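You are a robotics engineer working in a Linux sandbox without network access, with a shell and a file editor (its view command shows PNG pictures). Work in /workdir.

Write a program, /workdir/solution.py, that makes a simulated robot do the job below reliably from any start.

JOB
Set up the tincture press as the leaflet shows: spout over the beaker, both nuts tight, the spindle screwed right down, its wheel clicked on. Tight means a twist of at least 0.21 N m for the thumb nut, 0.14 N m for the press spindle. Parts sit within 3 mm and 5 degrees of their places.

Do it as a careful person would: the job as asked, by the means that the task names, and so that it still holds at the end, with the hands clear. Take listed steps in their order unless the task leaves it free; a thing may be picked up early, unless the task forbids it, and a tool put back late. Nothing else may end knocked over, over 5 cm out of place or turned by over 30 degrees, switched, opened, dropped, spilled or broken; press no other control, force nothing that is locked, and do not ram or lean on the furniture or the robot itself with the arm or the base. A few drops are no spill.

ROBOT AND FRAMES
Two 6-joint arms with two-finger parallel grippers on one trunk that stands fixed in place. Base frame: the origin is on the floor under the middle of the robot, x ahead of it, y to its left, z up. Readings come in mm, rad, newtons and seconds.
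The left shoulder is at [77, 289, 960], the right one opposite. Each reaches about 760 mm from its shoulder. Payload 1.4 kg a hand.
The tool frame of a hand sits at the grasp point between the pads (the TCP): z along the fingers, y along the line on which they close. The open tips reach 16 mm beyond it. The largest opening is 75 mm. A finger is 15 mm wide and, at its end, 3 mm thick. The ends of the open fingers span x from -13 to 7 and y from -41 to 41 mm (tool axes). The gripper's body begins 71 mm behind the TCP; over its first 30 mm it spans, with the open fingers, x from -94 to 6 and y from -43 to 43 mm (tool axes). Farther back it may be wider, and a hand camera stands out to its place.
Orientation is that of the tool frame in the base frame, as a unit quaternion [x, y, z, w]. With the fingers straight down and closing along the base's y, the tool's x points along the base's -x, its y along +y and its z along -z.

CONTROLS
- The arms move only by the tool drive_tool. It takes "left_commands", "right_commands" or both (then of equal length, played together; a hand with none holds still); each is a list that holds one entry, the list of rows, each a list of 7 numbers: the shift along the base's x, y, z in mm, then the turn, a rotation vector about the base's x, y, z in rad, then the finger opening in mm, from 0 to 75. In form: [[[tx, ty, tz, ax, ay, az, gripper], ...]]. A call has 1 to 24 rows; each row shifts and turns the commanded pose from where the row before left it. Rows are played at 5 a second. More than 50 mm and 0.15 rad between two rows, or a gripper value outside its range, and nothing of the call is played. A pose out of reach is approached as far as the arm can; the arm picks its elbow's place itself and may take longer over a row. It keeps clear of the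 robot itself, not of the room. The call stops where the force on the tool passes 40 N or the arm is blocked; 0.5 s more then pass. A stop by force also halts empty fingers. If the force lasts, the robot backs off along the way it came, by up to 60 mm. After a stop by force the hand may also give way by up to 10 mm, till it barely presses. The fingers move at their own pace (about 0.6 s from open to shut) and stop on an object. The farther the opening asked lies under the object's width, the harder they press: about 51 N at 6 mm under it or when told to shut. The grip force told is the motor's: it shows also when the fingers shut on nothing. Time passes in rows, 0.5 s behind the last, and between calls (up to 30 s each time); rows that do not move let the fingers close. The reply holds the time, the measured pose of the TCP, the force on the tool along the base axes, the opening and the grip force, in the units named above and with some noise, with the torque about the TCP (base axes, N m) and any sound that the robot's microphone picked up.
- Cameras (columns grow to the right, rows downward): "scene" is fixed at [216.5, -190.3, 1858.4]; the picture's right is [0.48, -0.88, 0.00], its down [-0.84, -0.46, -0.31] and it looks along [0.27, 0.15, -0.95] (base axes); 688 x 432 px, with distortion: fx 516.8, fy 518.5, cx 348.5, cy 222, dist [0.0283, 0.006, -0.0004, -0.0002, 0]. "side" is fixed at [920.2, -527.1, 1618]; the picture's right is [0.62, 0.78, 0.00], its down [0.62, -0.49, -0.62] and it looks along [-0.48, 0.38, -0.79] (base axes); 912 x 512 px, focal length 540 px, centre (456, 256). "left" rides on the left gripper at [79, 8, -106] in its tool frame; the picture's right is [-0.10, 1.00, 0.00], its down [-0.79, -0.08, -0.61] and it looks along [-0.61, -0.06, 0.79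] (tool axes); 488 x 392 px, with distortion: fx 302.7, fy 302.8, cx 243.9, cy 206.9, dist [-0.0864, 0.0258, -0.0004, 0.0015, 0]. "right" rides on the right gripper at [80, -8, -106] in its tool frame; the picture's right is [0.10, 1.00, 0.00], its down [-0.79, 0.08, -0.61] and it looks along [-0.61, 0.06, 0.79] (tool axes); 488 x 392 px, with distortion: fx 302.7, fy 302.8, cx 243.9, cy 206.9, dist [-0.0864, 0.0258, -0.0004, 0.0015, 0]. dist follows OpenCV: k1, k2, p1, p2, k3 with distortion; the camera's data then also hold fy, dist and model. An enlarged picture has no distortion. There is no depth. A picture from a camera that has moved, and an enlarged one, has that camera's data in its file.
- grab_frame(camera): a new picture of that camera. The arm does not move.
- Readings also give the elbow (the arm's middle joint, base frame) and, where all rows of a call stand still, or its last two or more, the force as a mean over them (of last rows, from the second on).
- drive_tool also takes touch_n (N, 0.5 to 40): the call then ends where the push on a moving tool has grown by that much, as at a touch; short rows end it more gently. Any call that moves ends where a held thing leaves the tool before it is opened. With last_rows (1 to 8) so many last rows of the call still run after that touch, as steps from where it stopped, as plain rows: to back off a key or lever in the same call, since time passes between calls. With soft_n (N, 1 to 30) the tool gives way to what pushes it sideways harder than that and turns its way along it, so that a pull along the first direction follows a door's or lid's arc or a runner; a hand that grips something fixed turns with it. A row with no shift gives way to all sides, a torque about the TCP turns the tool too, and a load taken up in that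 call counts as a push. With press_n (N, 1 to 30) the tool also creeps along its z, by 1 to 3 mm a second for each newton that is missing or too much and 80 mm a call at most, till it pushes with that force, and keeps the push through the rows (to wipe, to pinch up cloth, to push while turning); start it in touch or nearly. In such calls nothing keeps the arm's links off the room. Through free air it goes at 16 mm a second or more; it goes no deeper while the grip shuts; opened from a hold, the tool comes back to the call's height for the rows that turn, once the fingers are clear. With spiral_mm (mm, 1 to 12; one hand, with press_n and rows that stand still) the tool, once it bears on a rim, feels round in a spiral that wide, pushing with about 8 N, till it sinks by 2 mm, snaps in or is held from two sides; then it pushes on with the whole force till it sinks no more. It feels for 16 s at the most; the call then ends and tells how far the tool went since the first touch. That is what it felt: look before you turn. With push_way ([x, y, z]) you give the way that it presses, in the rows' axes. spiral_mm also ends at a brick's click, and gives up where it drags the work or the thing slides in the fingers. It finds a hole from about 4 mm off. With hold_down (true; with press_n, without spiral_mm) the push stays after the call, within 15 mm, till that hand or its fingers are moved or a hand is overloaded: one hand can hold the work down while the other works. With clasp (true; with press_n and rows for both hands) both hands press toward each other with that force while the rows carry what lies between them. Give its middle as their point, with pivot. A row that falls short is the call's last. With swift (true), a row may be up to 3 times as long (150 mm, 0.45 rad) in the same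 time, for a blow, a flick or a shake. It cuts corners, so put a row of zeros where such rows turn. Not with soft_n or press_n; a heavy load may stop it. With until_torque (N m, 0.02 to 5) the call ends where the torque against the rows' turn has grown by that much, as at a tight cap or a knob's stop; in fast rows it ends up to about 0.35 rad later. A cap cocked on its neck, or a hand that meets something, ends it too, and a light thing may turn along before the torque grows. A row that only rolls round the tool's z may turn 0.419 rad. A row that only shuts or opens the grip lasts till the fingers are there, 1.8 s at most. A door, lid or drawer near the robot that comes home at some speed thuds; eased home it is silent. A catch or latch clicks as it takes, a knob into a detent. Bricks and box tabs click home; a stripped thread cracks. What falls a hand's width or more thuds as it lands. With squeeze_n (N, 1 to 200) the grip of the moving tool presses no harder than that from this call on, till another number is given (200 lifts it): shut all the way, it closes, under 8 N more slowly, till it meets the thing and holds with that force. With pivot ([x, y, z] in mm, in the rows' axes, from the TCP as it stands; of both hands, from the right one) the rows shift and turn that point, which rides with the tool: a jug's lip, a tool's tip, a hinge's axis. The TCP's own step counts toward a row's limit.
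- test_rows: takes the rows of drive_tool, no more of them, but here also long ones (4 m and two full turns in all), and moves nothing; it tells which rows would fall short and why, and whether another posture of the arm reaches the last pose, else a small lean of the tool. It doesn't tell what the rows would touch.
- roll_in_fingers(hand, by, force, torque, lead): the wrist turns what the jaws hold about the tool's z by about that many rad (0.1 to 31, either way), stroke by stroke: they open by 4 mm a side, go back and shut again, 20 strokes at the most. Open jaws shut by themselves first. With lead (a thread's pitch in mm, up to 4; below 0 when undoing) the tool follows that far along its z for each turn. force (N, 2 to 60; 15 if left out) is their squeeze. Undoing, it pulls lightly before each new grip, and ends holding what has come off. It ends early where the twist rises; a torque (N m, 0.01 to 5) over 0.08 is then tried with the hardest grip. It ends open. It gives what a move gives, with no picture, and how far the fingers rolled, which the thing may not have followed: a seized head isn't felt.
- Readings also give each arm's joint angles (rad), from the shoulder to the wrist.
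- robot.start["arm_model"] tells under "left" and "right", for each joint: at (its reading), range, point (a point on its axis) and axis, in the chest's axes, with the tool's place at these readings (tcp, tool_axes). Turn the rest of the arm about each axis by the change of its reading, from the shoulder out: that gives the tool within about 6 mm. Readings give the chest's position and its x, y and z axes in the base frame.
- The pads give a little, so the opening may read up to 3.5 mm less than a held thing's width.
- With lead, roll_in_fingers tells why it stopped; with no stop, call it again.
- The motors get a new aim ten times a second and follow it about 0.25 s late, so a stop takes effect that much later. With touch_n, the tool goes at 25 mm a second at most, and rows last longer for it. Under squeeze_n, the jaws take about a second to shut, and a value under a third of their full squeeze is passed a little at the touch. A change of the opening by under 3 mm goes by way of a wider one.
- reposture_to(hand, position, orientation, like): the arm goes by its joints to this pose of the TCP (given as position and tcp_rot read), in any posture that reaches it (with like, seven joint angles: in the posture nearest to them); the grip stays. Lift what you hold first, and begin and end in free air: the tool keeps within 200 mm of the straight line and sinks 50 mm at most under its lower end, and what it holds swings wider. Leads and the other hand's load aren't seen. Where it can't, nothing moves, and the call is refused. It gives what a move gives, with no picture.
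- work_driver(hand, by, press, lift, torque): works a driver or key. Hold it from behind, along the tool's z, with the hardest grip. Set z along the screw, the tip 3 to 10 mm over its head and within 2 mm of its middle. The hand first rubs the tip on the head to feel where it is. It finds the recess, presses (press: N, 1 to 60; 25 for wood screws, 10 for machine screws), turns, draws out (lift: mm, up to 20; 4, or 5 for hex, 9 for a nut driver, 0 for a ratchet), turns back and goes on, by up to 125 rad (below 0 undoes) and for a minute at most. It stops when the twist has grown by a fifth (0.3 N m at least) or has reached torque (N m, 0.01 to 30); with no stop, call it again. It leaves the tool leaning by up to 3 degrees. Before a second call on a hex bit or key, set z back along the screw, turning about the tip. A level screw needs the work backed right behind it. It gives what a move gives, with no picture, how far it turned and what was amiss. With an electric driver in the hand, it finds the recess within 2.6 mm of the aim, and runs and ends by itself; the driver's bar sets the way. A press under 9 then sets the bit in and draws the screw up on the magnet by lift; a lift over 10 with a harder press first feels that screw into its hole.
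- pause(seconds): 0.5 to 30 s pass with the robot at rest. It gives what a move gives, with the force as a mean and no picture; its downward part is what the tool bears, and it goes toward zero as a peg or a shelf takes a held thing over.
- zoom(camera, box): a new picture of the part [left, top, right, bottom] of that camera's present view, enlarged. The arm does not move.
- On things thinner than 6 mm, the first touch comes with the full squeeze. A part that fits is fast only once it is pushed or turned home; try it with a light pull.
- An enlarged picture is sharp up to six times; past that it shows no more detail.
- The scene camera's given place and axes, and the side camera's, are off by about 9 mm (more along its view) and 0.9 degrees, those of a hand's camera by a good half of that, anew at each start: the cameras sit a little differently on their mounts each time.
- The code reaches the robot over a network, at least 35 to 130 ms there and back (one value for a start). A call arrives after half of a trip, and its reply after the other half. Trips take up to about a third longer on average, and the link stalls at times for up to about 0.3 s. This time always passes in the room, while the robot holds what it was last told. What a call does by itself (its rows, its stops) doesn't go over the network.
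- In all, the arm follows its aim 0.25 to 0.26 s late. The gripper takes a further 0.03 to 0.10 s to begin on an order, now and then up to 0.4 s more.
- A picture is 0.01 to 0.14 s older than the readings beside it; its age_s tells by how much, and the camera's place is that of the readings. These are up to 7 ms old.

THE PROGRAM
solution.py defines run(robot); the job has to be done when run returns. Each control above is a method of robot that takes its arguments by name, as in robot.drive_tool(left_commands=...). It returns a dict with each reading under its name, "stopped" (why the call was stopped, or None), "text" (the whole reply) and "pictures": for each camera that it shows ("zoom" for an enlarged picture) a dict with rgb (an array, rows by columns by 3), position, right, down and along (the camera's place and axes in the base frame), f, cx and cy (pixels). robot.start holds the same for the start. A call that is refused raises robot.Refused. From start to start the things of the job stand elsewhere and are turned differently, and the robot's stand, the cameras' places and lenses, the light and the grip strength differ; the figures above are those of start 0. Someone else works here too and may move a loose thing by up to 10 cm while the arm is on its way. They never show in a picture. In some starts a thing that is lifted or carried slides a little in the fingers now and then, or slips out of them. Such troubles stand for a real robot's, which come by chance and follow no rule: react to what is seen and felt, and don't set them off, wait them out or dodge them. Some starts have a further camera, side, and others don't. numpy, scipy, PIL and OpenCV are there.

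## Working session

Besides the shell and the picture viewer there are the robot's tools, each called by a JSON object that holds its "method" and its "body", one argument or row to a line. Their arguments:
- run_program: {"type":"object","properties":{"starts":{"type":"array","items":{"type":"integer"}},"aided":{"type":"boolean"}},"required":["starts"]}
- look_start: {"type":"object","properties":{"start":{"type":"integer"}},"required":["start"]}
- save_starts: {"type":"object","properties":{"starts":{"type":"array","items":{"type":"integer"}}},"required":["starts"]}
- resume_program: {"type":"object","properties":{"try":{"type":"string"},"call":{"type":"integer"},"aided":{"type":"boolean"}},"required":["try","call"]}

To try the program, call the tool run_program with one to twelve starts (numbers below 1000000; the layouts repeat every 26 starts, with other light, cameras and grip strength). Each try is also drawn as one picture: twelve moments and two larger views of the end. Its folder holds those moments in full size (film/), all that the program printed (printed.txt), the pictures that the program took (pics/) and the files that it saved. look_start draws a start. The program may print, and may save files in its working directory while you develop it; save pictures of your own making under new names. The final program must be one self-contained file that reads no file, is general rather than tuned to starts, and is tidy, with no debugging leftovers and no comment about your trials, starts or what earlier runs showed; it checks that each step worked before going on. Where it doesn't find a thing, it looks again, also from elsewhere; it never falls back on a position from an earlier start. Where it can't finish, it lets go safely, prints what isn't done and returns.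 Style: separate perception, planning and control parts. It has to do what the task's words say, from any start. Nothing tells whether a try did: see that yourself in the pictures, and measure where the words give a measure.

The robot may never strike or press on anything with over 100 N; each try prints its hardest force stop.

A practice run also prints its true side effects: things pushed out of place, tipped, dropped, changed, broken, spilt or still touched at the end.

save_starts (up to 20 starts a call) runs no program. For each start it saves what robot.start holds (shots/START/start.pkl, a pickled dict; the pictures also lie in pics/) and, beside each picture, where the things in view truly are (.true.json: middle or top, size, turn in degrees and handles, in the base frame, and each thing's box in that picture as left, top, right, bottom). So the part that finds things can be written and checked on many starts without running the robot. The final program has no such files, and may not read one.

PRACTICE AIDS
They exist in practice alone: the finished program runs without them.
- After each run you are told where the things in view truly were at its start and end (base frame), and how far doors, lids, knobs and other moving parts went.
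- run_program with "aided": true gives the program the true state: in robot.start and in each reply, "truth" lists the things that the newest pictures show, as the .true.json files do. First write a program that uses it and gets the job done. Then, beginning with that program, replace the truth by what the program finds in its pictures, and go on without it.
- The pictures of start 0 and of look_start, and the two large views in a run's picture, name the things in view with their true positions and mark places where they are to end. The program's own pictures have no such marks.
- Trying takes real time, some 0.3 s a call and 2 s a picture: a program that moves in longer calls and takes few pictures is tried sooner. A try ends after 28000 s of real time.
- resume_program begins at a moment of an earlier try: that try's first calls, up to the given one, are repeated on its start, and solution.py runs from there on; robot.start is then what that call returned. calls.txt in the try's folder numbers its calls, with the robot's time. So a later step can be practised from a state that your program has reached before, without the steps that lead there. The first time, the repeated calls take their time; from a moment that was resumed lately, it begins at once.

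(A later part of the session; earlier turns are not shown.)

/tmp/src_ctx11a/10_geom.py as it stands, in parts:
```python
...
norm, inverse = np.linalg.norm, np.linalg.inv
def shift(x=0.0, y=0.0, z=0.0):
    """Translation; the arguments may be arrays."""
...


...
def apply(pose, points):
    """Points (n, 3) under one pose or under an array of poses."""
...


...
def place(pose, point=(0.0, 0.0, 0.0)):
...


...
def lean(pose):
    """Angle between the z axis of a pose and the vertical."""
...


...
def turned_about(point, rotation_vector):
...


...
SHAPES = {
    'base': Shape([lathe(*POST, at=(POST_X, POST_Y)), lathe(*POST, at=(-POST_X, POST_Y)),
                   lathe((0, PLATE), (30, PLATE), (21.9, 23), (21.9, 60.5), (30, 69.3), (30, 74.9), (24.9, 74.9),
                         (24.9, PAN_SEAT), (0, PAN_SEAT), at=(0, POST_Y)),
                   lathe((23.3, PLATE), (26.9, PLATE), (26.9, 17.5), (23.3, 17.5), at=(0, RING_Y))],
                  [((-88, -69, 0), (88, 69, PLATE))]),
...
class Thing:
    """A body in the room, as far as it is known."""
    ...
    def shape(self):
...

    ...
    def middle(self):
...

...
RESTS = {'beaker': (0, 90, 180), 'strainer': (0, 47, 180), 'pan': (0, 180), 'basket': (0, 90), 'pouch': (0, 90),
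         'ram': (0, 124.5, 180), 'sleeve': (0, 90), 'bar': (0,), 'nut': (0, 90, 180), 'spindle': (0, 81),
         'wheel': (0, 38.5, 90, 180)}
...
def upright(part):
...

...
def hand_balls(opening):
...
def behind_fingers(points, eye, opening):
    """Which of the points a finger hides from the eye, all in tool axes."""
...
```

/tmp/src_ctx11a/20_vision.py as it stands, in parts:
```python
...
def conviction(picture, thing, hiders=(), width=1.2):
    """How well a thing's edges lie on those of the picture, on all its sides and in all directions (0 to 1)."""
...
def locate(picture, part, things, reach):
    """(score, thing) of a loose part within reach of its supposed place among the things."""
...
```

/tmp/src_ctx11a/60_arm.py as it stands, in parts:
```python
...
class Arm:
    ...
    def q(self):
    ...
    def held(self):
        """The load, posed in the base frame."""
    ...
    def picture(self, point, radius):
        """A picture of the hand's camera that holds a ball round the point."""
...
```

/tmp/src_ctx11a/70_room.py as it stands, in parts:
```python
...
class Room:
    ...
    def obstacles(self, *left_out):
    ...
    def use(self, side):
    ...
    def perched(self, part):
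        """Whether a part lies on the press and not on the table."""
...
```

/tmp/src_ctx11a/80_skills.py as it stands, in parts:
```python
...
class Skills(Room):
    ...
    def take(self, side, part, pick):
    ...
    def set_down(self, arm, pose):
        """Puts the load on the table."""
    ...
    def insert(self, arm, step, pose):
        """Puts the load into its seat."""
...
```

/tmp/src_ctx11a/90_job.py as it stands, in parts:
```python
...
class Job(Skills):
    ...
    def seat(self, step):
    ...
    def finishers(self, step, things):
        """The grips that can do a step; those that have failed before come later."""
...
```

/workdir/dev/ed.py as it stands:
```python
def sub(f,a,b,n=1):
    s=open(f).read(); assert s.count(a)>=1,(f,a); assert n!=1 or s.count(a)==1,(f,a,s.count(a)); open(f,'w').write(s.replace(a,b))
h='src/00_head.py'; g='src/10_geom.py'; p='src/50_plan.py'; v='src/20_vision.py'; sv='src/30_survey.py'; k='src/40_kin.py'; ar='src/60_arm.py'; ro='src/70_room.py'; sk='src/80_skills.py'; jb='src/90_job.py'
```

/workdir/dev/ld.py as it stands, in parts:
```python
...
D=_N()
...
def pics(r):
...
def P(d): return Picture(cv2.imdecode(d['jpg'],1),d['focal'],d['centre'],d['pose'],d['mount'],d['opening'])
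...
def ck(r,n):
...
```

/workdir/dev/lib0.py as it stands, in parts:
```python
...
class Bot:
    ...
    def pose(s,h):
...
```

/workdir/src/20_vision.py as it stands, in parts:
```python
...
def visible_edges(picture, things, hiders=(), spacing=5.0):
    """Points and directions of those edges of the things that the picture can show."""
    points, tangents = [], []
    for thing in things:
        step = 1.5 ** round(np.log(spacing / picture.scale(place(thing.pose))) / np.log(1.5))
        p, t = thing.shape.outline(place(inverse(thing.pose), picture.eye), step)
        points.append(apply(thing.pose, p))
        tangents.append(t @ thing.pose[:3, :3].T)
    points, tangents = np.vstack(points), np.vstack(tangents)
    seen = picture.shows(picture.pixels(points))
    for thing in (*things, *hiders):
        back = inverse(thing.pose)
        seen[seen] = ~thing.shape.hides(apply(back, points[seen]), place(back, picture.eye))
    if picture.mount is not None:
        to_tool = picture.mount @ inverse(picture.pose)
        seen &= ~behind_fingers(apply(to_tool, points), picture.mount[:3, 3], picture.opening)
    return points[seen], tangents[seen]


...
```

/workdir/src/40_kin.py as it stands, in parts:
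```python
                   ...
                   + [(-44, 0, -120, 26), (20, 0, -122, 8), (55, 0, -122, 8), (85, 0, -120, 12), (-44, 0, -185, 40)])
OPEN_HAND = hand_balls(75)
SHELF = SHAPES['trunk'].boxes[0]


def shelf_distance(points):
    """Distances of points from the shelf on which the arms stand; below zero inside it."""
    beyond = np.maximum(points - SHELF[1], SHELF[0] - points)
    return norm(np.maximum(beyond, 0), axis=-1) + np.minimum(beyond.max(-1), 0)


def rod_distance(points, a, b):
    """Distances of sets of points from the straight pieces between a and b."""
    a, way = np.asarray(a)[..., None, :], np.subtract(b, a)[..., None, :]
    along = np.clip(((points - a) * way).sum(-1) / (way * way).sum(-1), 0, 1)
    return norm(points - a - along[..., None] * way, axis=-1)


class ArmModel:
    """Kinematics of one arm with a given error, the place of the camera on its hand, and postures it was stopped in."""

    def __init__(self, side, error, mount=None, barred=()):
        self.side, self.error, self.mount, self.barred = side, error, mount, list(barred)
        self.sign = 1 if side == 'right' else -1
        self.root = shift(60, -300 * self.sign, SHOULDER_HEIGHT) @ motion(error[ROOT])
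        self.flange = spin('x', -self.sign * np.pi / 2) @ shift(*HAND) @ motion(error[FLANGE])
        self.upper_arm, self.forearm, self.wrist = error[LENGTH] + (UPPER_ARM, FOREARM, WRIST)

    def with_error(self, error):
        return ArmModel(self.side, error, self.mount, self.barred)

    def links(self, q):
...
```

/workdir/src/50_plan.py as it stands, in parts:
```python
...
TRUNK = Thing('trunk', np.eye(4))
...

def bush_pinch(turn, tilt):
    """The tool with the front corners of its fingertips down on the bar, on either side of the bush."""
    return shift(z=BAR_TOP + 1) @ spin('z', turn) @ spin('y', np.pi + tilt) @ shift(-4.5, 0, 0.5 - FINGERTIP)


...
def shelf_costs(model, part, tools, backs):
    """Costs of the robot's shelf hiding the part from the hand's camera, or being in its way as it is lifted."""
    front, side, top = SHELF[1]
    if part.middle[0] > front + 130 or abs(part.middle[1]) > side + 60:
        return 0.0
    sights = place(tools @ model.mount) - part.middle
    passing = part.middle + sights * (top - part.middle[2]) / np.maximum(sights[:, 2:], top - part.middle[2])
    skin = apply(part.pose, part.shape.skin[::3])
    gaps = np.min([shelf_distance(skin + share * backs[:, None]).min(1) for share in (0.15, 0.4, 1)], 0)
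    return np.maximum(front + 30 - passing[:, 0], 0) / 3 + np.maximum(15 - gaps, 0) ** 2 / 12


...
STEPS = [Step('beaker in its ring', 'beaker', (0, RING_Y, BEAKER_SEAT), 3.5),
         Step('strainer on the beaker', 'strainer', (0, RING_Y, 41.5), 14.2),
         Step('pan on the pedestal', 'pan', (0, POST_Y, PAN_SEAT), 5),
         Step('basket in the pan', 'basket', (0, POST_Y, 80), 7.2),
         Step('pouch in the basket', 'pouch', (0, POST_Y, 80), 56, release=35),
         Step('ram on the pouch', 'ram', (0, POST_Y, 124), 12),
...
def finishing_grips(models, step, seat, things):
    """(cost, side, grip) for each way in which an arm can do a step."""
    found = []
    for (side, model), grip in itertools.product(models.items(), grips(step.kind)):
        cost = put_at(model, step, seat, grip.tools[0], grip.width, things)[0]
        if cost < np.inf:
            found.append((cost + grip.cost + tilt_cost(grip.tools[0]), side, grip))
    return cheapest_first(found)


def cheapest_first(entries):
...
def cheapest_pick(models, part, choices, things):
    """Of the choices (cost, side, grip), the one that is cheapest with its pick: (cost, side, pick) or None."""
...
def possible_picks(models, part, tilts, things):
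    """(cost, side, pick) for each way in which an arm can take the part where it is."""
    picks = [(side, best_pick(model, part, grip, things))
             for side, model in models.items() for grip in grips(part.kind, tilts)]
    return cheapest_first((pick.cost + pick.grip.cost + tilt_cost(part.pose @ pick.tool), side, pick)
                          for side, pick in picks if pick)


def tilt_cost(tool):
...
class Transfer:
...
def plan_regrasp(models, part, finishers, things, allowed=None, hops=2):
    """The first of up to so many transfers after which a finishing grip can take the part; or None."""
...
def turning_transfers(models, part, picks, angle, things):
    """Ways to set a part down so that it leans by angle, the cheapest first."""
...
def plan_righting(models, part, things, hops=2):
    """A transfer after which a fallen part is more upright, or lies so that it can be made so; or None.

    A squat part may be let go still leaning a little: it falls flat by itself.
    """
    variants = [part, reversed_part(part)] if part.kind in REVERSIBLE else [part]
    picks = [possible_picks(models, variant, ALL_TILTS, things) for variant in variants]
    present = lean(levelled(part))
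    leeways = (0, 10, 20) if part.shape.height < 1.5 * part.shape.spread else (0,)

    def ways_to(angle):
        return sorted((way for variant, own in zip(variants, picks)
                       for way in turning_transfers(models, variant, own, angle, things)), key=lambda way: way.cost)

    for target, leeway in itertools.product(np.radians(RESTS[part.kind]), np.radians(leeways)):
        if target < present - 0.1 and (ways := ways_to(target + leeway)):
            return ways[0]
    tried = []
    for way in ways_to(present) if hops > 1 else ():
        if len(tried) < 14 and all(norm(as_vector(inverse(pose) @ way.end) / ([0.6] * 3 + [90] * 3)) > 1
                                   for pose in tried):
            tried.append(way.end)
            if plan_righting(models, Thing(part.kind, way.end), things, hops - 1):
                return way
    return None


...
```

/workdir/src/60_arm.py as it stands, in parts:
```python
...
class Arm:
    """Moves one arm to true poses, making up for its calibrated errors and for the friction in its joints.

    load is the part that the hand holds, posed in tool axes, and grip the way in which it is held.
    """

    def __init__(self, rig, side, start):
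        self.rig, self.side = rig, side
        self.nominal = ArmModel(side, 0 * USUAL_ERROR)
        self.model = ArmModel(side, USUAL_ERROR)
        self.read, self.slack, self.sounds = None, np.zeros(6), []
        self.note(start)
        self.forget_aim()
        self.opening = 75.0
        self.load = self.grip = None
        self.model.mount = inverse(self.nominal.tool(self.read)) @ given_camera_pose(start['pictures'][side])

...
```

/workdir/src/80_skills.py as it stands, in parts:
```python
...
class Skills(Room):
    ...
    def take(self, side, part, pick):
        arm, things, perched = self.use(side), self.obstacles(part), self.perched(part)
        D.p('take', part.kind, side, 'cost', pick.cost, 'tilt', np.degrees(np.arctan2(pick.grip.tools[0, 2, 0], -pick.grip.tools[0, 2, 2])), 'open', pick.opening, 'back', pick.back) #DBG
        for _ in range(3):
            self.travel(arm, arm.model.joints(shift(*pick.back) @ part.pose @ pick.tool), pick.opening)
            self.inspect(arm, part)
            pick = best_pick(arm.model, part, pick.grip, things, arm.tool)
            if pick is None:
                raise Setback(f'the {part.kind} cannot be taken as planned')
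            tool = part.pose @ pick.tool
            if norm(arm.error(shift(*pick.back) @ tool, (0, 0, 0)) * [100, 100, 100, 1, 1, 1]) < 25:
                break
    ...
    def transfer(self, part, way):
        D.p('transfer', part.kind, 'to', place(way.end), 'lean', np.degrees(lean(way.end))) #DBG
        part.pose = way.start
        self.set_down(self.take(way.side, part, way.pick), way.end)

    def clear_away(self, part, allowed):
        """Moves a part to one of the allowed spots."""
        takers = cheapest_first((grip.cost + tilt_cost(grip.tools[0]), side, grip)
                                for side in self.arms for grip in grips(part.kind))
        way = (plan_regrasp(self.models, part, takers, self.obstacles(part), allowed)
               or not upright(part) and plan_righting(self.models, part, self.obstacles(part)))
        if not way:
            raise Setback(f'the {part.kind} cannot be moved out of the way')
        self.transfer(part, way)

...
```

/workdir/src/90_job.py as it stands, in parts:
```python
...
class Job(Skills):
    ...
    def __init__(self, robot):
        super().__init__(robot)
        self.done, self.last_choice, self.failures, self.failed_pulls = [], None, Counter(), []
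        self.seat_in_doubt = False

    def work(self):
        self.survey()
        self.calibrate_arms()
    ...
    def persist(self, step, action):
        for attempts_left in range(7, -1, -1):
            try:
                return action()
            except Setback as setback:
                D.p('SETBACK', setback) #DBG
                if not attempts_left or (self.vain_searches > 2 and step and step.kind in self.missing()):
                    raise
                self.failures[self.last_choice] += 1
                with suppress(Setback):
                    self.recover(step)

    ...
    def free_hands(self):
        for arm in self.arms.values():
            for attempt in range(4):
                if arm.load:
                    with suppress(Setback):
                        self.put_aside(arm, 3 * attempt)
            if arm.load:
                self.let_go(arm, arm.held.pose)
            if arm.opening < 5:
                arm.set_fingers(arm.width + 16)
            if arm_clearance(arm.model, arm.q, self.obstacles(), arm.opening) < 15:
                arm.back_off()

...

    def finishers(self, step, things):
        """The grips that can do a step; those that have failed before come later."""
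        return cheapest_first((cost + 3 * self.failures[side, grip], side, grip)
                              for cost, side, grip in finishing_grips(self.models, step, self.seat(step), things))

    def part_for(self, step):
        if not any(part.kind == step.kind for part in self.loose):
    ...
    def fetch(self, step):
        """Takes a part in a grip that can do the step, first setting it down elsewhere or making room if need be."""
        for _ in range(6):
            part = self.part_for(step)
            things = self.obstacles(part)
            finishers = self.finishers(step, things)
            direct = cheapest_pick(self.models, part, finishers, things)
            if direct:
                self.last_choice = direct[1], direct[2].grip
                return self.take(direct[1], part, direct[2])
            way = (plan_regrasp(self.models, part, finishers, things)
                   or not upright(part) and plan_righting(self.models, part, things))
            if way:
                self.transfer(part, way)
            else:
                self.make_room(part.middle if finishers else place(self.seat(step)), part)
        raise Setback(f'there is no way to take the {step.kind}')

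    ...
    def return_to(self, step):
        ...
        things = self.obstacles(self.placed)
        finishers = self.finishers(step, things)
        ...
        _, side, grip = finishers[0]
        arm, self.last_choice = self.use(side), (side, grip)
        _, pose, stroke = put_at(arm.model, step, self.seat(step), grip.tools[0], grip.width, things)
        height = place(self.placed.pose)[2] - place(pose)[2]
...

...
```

View /tmp/m.png

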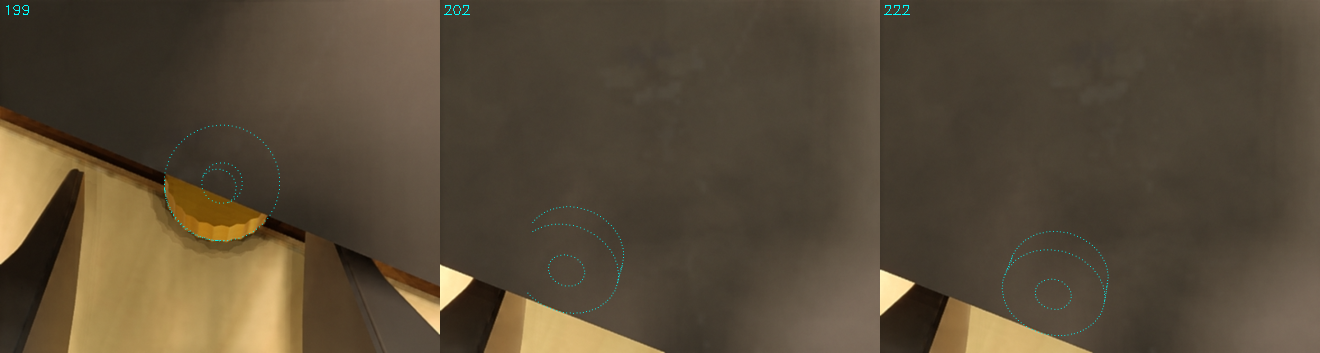

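```bash
cd /workdir; export OMP_NUM_THREADS=1; cp -r src /tmp/src_ctx11b; sed -n 290,297p src/10_geom.py; sed -n 386,398p src/10_geom.py; python3 - <<'E'
exec(open('/workdir/dev/ed.py').read())
# shelf geometry moves next to the other geometry
sub(k,'''OPEN_HAND = hand_balls(75)
SHELF = SHAPES['trunk'].boxes[0]


def shelf_distance(points):
    """Distances of points from the shelf on which the arms stand; below zero inside it."""
    beyond = np.maximum(points - SHELF[1], SHELF[0] - points)
    return norm(np.maximum(beyond, 0), axis=-1) + np.minimum(beyond.max(-1), 0)
''','''OPEN_HAND = hand_balls(75)
''')
s=open(g).read().rstrip('\n')
s+='''


SHELF = SHAPES['trunk'].boxes[0]


def shelf_distance(points):
    """Distances of points from the shelf on which the arms stand; below zero inside it."""
    beyond = np.maximum(points - SHELF[1], SHELF[0] - points)
    return norm(np.maximum(beyond, 0), axis=-1) + np.minimum(beyond.max(-1), 0)


def past_shelf(points, eyes):
    """How far outside the shelf's upper edge the lines of sight to points pass; below zero it hides them."""
    depth = np.maximum(SHELF[1, 2] - points[..., 2:], 1e-6)
    passing = points + (eyes - points) * depth / np.maximum(eyes[..., 2:] - points[..., 2:], depth)
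    return np.maximum(passing[..., 0] - SHELF[1, 0], abs(passing[..., 1]) - SHELF[1, 1])

'''
open(g,'w').write(s)
sub(v,'''        seen &= ~behind_fingers(apply(to_tool, points), picture.mount[:3, 3], picture.opening)
''','''        seen &= ~behind_fingers(apply(to_tool, points), picture.mount[:3, 3], picture.opening)
        seen &= (past_shelf(points, picture.eye) > 6) | (points[:, 2] > SHELF[1, 2])
''')
sub(p,'''    front, side, top = SHELF[1]
    if part.middle[0] > front + 130 or abs(part.middle[1]) > side + 60:
        return 0.0
    sights = place(tools @ model.mount) - part.middle
    passing = part.middle + sights * (top - part.middle[2]) / np.maximum(sights[:, 2:], top - part.middle[2])
    skin = apply(part.pose, part.shape.skin[::3])
    gaps = np.min([shelf_distance(skin + share * backs[:, None]).min(1) for share in (0.15, 0.4, 1)], 0)
    return np.maximum(front + 30 - passing[:, 0], 0) / 3 + np.maximum(15 - gaps, 0) ** 2 / 12
''','''    if shelf_distance(part.middle) > 140:
        return 0.0
    sight, skin = past_shelf(part.middle, place(tools @ model.mount)), apply(part.pose, part.shape.skin[::3])
    gaps = np.min([shelf_distance(skin + share * backs[:, None]).min(1) for share in (0.15, 0.4, 1)], 0)
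    return np.where(sight > 7, (np.maximum(30 - sight, 0) ** 2 + 3 * np.maximum(15 - gaps, 0) ** 2) / 36, np.inf)
''')
# righting also serves parts that only lean
sub(p,'''    """A transfer after which a fallen part is more upright, or lies so that it can be made so; or None.

    A squat part may be let go still leaning a little: it falls flat by itself.
    """
    variants =''','''    """A transfer after which a fallen or leaning part is more upright, or lies so that it can be made so; or None.

    A squat part may be let go still leaning a little: it falls flat by itself.
    """
    if lean(part.pose) < 0.15:
        return None
    variants =''')
sub(p,'''    leeways = (0, 10, 20) if part.shape.height < 1.5 * part.shape.spread else (0,)
''','''    leeways = range(0, 31 if part.kind == 'nut' else 21 if part.shape.height < 1.5 * part.shape.spread else 1, 10)
''')
sub(p,"        if target < present - 0.1 and (ways := ways_to(target + leeway)):","        if (target < present - 0.1 or not target) and (ways := ways_to(target + leeway)):")
sub(sk,'''        way = (plan_regrasp(self.models, part, takers, self.obstacles(part), allowed)
               or not upright(part) and plan_righting(self.models, part, self.obstacles(part)))
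''','''        things = self.obstacles(part)
        way = plan_regrasp(self.models, part, takers, things, allowed) or plan_righting(self.models, part, things)
''')
sub(jb,'''            way = (plan_regrasp(self.models, part, finishers, things)
                   or not upright(part) and plan_righting(self.models, part, things))
''','''            way = plan_regrasp(self.models, part, finishers, things) or plan_righting(self.models, part, things)
''')
# failures of grips are kept with the arm's model
sub(k,'''    """Kinematics of one arm with a given error, the place of the camera on its hand, and postures it was stopped in."""

    def __init__(self, side, error, mount=None, barred=()):
        self.side, self.error, self.mount, self.barred = side, error, mount, list(barred)
''','''    """Kinematics of one arm with a given error, and the place of the camera on its hand.

    barred holds the postures in which the arm was stopped, and failed a grip for each time that it failed with it.
    """

    def __init__(self, side, error, mount=None, barred=(), failed=()):
        self.side, self.error, self.mount, self.barred, self.failed = side, error, mount, list(barred), list(failed)
''')
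sub(k,"return ArmModel(self.side, error, self.mount, self.barred)","return ArmModel(self.side, error, self.mount, self.barred, self.failed)")
sub(p,"            found.append((cost + grip.cost + tilt_cost(grip.tools[0]), side, grip))","            found.append((cost + grip_cost(model, grip) + tilt_cost(grip.tools[0]), side, grip))")
sub(p,"    return cheapest_first((pick.cost + pick.grip.cost + tilt_cost(part.pose @ pick.tool), side, pick)\n                          for side, pick in picks if pick)",
      "    return cheapest_first((pick.cost + grip_cost(models[side], pick.grip) + tilt_cost(part.pose @ pick.tool), side, pick)\n                          for side, pick in picks if pick)")
sub(p,'''def bush_pinch(turn, tilt):''','''def grip_cost(model, grip):
    return grip.cost + 3 * model.failed.count(grip)


def bush_pinch(turn, tilt):''')
sub(jb,'''        self.done, self.last_choice, self.failures, self.failed_pulls = [], None, Counter(), []
        self.seat_in_doubt = False
''','''        self.done, self.failed_pulls, self.seat_in_doubt = [], [], False
''')
sub(jb,'''                self.failures[self.last_choice] += 1
''','''                for arm in self.arms.values():
                    arm.model.failed.append(arm.tried)
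                    arm.tried = None
''')
sub(jb,'''    def finishers(self, step, things):
        """The grips that can do a step; those that have failed before come later."""
        return cheapest_first((cost + 3 * self.failures[side, grip], side, grip)
                              for cost, side, grip in finishing_grips(self.models, step, self.seat(step), things))

''','')
sub(jb,"            finishers = self.finishers(step, things)\n            direct","            finishers = finishing_grips(self.models, step, self.seat(step), things)\n            direct")
sub(jb,"        finishers = self.finishers(step, things)\n        if not","        finishers = finishing_grips(self.models, step, self.seat(step), things)\n        if not")
sub(jb,"                self.last_choice = direct[1], direct[2].grip\n","")
sub(jb,"        arm, self.last_choice = self.use(side), (side, grip)\n","        arm = self.use(side)\n        arm.tried = grip\n")
sub(sk,'''        arm, things, perched = self.use(side), self.obstacles(part), self.perched(part)
''','''        arm, things, perched = self.use(side), self.obstacles(part), self.perched(part)
        arm.tried = pick.grip
''')
sub(sk,'''        self.set_down(self.take(way.side, part, way.pick), way.end)
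''','''        arm = self.take(way.side, part, way.pick)
        self.set_down(arm, way.end)
        arm.tried = None
''')
sub(jb,'''            self.seat_in_doubt = False
            D.step_done''','''            self.seat_in_doubt = False
            for arm in self.arms.values():
                arm.tried = None
            D.step_done''')
sub(ar,"        self.load = self.grip = None\n","        self.load = self.grip = self.tried = None\n")
sub(ar,"    load is the part that the hand holds, posed in tool axes, and grip the way in which it is held.\n","    load is the part that the hand holds, posed in tool axes, and grip the way in which it is held;\n    tried is the grip that is to blame if something goes wrong now.\n")
E
python3 dev/lint.py; grep -n "last_choice\|failures" src/*.py dev/h8.py dev/hcommon.py
cat > /tmp/nh.py <<'E'
import sys,re; sys.path.insert(0,'/workdir/dev')
from ld import *
def desc(way,part):
    pk=way if isinstance(way,Pick) else way.pick
    t=pk.grip.tools[0]; T=part.pose@pk.tool
    return 'rel tilt %d world z %s cost %.1f open %d back %s'%(round(np.degrees(np.arctan2(t[2,0],-t[2,2]))),T[:3,2],pk.cost,pk.opening,pk.back.round())+('' if isinstance(way,Pick) else ' end %s lean %.0f'%(place(way.end).round(),np.degrees(lean(way.end))))
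for run,n in (('037_start44',605),):
    st,things,press,models=ck(run,n)
    part=[t for t in things if t.kind=='nut' and t not in press][0]; obs=[t for t in things if t is not part]+[TRUNK]
    step=STEPS[10]; fin=finishing_grips(models,step,press[0].pose@step.seat,obs)
    for dx,dl in ((0,0),(-8,0),(8,0),(0,-0.15),(0,0.1)):
        t0=time.time(); q=Thing('nut',shift(dx)@turned_about(part.middle,np.array([0,-dl,0]))@part.pose)
        d=cheapest_pick(models,q,fin,obs); w=None if d else plan_regrasp(models,q,fin,obs); r=None if d or w else plan_righting(models,q,obs)
        print(dx,round(np.degrees(lean(q.pose))),'direct' if d else 'regrasp' if w else 'right' if r else 'NONE',desc(d[2] if d else w or r,q) if d or w or r else '',round(time.time()-t0,1))
    L=pics(run); pic=P(L[199]); s,t=locate(pic,part,obs[:-1],24); print(s,conviction(pic,t),t.middle,np.degrees(lean(t.pose)))
L=pics('034_start18'); st,things,press,models=ck('034_start18',129); part=[t for t in things if t.kind=='beaker'][0]
for i in (25,28):
    pic=P(L[i]); s,t=locate(pic,part,[x for x in things if x is not part],24); print(s,conviction(pic,t),t.middle)
E
python3 /tmp/nh.py
```

```text
        return [Thing(self.kind, self.pose @ turn) for turn in self.shape.looks]


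# The leans, in degrees, in which a part can rest on a level face.
RESTS = {'beaker': (0, 90, 180), 'strainer': (0, 47, 180), 'pan': (0, 180), 'basket': (0, 90), 'pouch': (0, 90),
         'ram': (0, 124.5, 180), 'sleeve': (0, 90), 'bar': (0,), 'nut': (0, 90, 180), 'spindle': (0, 81),
         'wheel': (0, 38.5, 90, 180)}



def behind_fingers(points, eye, opening):
    """Which of the points a finger hides from the eye, all in tool axes."""
    hidden = np.zeros(len(points), bool)
    for side, depth in itertools.product((-1, 1), (0.3, 3.5, 8, 14)):
        t = (side * (opening / 2 + depth) - points[:, 1]) / (eye[1] - points[:, 1] + 1e-9)
        x, _, z = (points + t[:, None] * (eye - points)).T
        hidden |= ((t > 0) & (t < 1) & (z < FINGERTIP + 2) & (x < 9) & (x > np.interp(z, *FINGER_BACK) - 2)
                   & (depth < np.interp(z, *FINGER_THICKNESS) + 2))
    return hidden


unused MM
0 33 right rel tilt 55 world z [-0.35 -0.22 -0.91] cost 11.9 open 47 back [ 0.  0. 45.] end [ 347. -158.  750.] lean 10 2.6
-8 33 right rel tilt 65 world z [-0.53 -0.01 -0.85] cost 5.2 open 47 back [28.  1. 45.] end [ 347. -156.  751.] lean 20 2.3
8 33 right rel tilt 55 world z [-0.35 -0.22 -0.91] cost 7.5 open 47 back [ 0.  0. 45.] end [ 347. -158.  750.] lean 10 2.7
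0 24 regrasp rel tilt 45 world z [-0.33 -0.18 -0.93] cost 13.8 open 47 back [ 0.  0. 45.] end [ 348. -159.  748.] lean 0 1.6
0 38 right rel tilt 65 world z [-0.45 -0.01 -0.89] cost 6.7 open 47 back [ 0.  0. 45.] end [ 347. -156.  751.] lean 20 2.8
0.6347824270931213 0.6514261485102463 [ 197.59 -225.98  754.94] 20.51036201637411
0.5549971707954013 0.2473880938654549 [220.37 135.03 760.84]
0.5462207579088846 0.24034642907341622 [220.59 135.47 761.23]
```

```bash
cd /workdir; export OMP_NUM_THREADS=1; python3 - <<'E'
exec(open('/workdir/dev/ed.py').read())
sub(v,"past_shelf(points, picture.eye) > 6)","past_shelf(points, picture.eye) > 12)")
sub(p,'''    def ways_to(angle):
        return sorted((way for variant, own in zip(variants, picks)
                       for way in turning_transfers(models, variant, own, angle, things)), key=lambda way: way.cost)

    for target, leeway in itertools.product(np.radians(RESTS[part.kind]), np.radians(leeways)):
        if (target < present - 0.1 or not target) and (ways := ways_to(target + leeway)):
            return ways[0]
''','''    def ways_to(angle):
        return sorted((way for variant, own in zip(variants, picks)
                       for way in turning_transfers(models, variant, own, angle, things)), key=lambda way: way.cost)

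    for target in (angle for angle in np.radians(RESTS[part.kind]) if angle < present - 0.1 or not angle):
        choices = [(way.cost + 20 * leeway, way) for leeway in np.radians(leeways) for way in ways_to(target + leeway)]
        if choices:
            return cheapest_first(choices)[0][1]
''')
E
python3 /tmp/nh.py; python3 dev/lint.py; sed -n 172,212p runs/037_start44/log.txt | grep -v "settle\|reset aim\|CHECKPOINT" | cut -c1-190
```

```text
0 33 right rel tilt 65 world z [-0.53 -0.01 -0.85] cost 4.5 open 47 back [ 0.  0. 45.] end [ 377. -217.  753.] lean 30 2.7
-8 33 right rel tilt 65 world z [-0.53 -0.01 -0.85] cost 5.2 open 47 back [28.  1. 45.] end [ 377. -217.  753.] lean 30 2.6
8 33 right rel tilt 55 world z [-0.35 -0.22 -0.91] cost 7.5 open 47 back [ 0.  0. 45.] end [ 376. -218.  751.] lean 20 3.0
0 24 regrasp rel tilt 45 world z [-0.33 -0.18 -0.93] cost 13.8 open 47 back [ 0.  0. 45.] end [ 348. -159.  748.] lean 0 1.3
0 38 right rel tilt 65 world z [-0.45 -0.01 -0.89] cost 6.7 open 47 back [ 0.  0. 45.] end [ 377. -217.  753.] lean 30 2.5
-1.3463546808614062e-14 0.0 [ 201.86 -226.36  752.35] 34.00000000000451
0.86385643356709 0.825768316305742 [220.37 135.03 760.85]
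0.859781664032573 0.8265201709813399 [220.6  135.47 761.22]
unused MM
[204 t420 r1020] load 0.32 [ 2.1 -0.8  0.2 -0.  -0.  -0. ] w 18.50 #65
[205 t420 r1023] press 0.55 1 drift [ 1.2 -0.5 -0.5  0.4 -0.1  0.7] ['#66', '#67']
[206 t422 r1025] hover [-1.5 -1.8  2.3  0.4 -0.9  8.4]
[207 t423 r1026] entered [-0.2  3.1  1.8 -1.  -0.6  3.9]
[208 t424 r1028] lowered [-0.2  3.1  1.4 -1.  -0.8  3.9] [ 0.9 -0.3  5.9]
[209 t430 r1038] wiggled [-2.2 -4.3  3.1 -0.1 -0.3  3.8]
[210 t430 r1040] lowered [-2.2 -4.7 -0.3  0.2 -0.4  3.6] [-1.1  0.7  5.9]
[211 t430 r1043] load 0.32 [ 1.4 -1.8 -0.5  0.1  0.  -0.1] w 18.50 #68
[212 t430 r1045] press 0.54 1 drift [ 1.2 -0.8 -1.5  0.6  0.3  0.5] ['#69', '#70']
[212 t430 r1045] inserted [-0.4 -5.8  1.2  0.  -0.8  4. ]
[214 t432 r1052] load 0.32 [ 0.6  0.4 -0.4 -0.1 -0.   0.1] w 18.50 #71
[215 t432 r1054] press 0.56 1 drift [ 2.  -1.3 -1.4  0.6  0.2  1. ] ['#72', '#73']
[219 t437 r1061] hover [ 9.5  1.7 -0.9 -0.7  1.9  8.8]
[220 t438 r1062] entered [-5.7 -2.5 -0.2 -0.1 -0.2  3.4]
[221 t439 r1064] lowered [-5.7 -2.6  0.7  0.  -0.3  3.4] [-0.7  0.1  5.2]
[222 t444 r1073] wiggled [-2.5 -8.3  1.7  0.5  0.5  3.5]
[223 t445 r1074] lowered [-2.2 -7.1  1.8  0.5  0.5  3.3] [-2.3  1.3  5. ]
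[224 t445 r1076] load 0.32 [-0.3 -0.6  0.7 -0.   0.  -0. ] w 18.50 #74
[225 t445 r1079] press 0.53 1 drift [ 1.9 -0.5  0.8  0.8  1.1  0.5] ['#75', '#76']
[225 t445 r1079] inserted [-1.5 -7.7 -1.   0.3 -0.3  3.9]
[227 t447 r1083] load 0.32 [ 0.8 -0.2 -0.7  0.  -0.   0. ] w 18.50 #77
[228 t447 r1086] press 0.56 1 drift [ 3.2 -1.3 -0.1  0.6  1.   1. ] ['#78', '#79']
[229 t449 r1087] hover [-0.   3.4 -1.5 -0.2 -1.8  9. ]
[230 t450 r1089] entered [ 0.   3.5 -1.5 -0.5 -1.8  3.4]
[231 t451 r1091] lowered [-0.5  1.6 -0.1 -0.4 -0.9  3.1] [ 3.  -2.7  7.5]
[232 t456 r1100] wiggled [-2.6 -6.  -0.2  0.3 -1.1  3.2]
[233 t457 r1102] lowered [-2.6 -5.5 -0.1  0.4 -1.1  3.1] [-0.8 -0.7  5.9]
[234 t457 r1104] load 0.33 [-1.1  0.3  1.2 -0.  -0.   0.1] w 18.50 #80
[235 t457 r1107] press 0.53 1 drift [ 4.3 -1.6 -0.8  0.8  0.9  0.6] ['#81', '#82']
[235 t457 r1107] inserted [-4.  -4.2 -0.6  0.4 -0.9  3.5]
[236 t459 r1109] SETBACK the pan does not go in
[237 t460 r1111] pull 7.80 [-2.9  1.5 -3.8]
[238 t460 r1112] load 0.32 [ 1.9  0.3  0.6 -0.2  0.1  0. ] w 18.50 #83
[242 t477 r1143] load 0.36 [-4.2  0.4 -2.7 -0.3  0.2  0.4] w 18.50 #84
```

```bash
cd /workdir; f() { sed -n $2,$3p runs/037_start$1/log.txt | grep -v "   settle\|reset aim\|CHECKPOINT\| check " | cut -c1-170; echo ---; }; f 22 50 66; f 22 390 396; f 23 248 253; f 25 436 450
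```

```text
[80 t157 r633] found wheel 0.33 [ 316.4 -488.   752.1] 0.60 True
[82 t188 r659] closer 0.49 [ 316.  -487.   759.5] 20.09  #16
[82 t188 r659] missing [] #17
[82 t188 r667] drag right [-84.9 -84.9   0. ] from [454.8  -4.  740. ] 17.80 to [368.5 -87.3 740. ] 16.18
[85 t208 r684] press 0.59 1 drift [ 3.1  2.8 -0.8 -0.7  0.4 -0.6] ['#18']
[87 t212 r688] post width 17.60
[88 t217 r695] STOP drive_tool stopped in row 24 (right hand): the held thing left the tool; the commanded pose is now the measured one
[88 t217 r695] TROUBLE stopped in row 24 (right hand): the held thing left the tool; the commanded pose is now the measured one
---
[475 t858 r1737] DONE bar on the posts  want [362.7 -39.4 912.3]
[475 t858 r1738] take nut right cost 3.91 tilt -15.00 open 47.60 back [ 0.  0. 45.]
[477 t865 r1746] inspect nut 0.02 shift [46.9 -2.4 -0.1] at [ 419.3 -264.2  755.9] lean 0.05  #150
[477 t865 r1746] SETBACK the nut is not where it was
---
[285 t445 r1046] transfer sleeve to [ 401.5 -222.1  757.9] lean 90.00
[285 t445 r1046] take sleeve right cost 16.46 tilt -108.00 open 37.80 back [-17.5  -1.   45. ]
[287 t461 r1062] inspect sleeve 0.56 shift [2.4 0.3 0.5] at [ 617.2 -323.   749.5] lean 89.89  #106
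[287 t461 r1062] SETBACK the sleeve cannot be taken as planned
---
[516 t896 r1837] stroke True [  6.9   7.7 -11.   -1.2   0.1  -2.6] [-6.7 -5.5 -1.1] Mz 0.06 lag6 18.3 29.90
[519 t900 r1844]   seen 0.66 [-4.4  5.   0.  -0.1 -0.1  1.5] height 1.51  #171
[523 t913 r1870] stroke True [11.4  0.8 -9.2 -1.1  0.2  0.7] [-5.6 -3.5 -0.4] Mz 0.13 lag6 14.3 29.10
[526 t917 r1877]   seen 0.67 [-2.1  4.5 -0.1  0.1  0.1  1.3] height 0.80  #172
[530 t929 r1899] STOP drive_tool stopped in row 21 (right hand): the held thing left the tool; the commanded pose is now the measured one
[530 t929 r1899] TROUBLE stopped in row 21 (right hand): the held thing left the tool; the commanded pose is now the measured one
[531 t930 r1901] STOP reposture_to stopped (right hand): the held thing left the tool; the commanded pose is now the measured one
[531 t930 r1901] stroke False [  8.5 -87.    8.1 -22.2   0.9   2.1] [-0.2  0.3 -0.1] Mz 0.02 lag6 -1.9 0.00
[534 t934 r1905]   seen 0.67 [-4.2  4.9  0.  -0.   0.1  1.4] height 0.37  #173
---
```

```bash
cd /workdir; wc -l src/*.py; ls
```

```text
    29 src/00_head.py
   413 src/10_geom.py
   326 src/20_vision.py
   204 src/30_survey.py
   193 src/40_kin.py
   591 src/50_plan.py
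   282 src/60_arm.py
   313 src/70_room.py
   390 src/80_skills.py
   205 src/90_job.py
  2946 total
dev
pics
runs
shots
solution.py
src
start0
```

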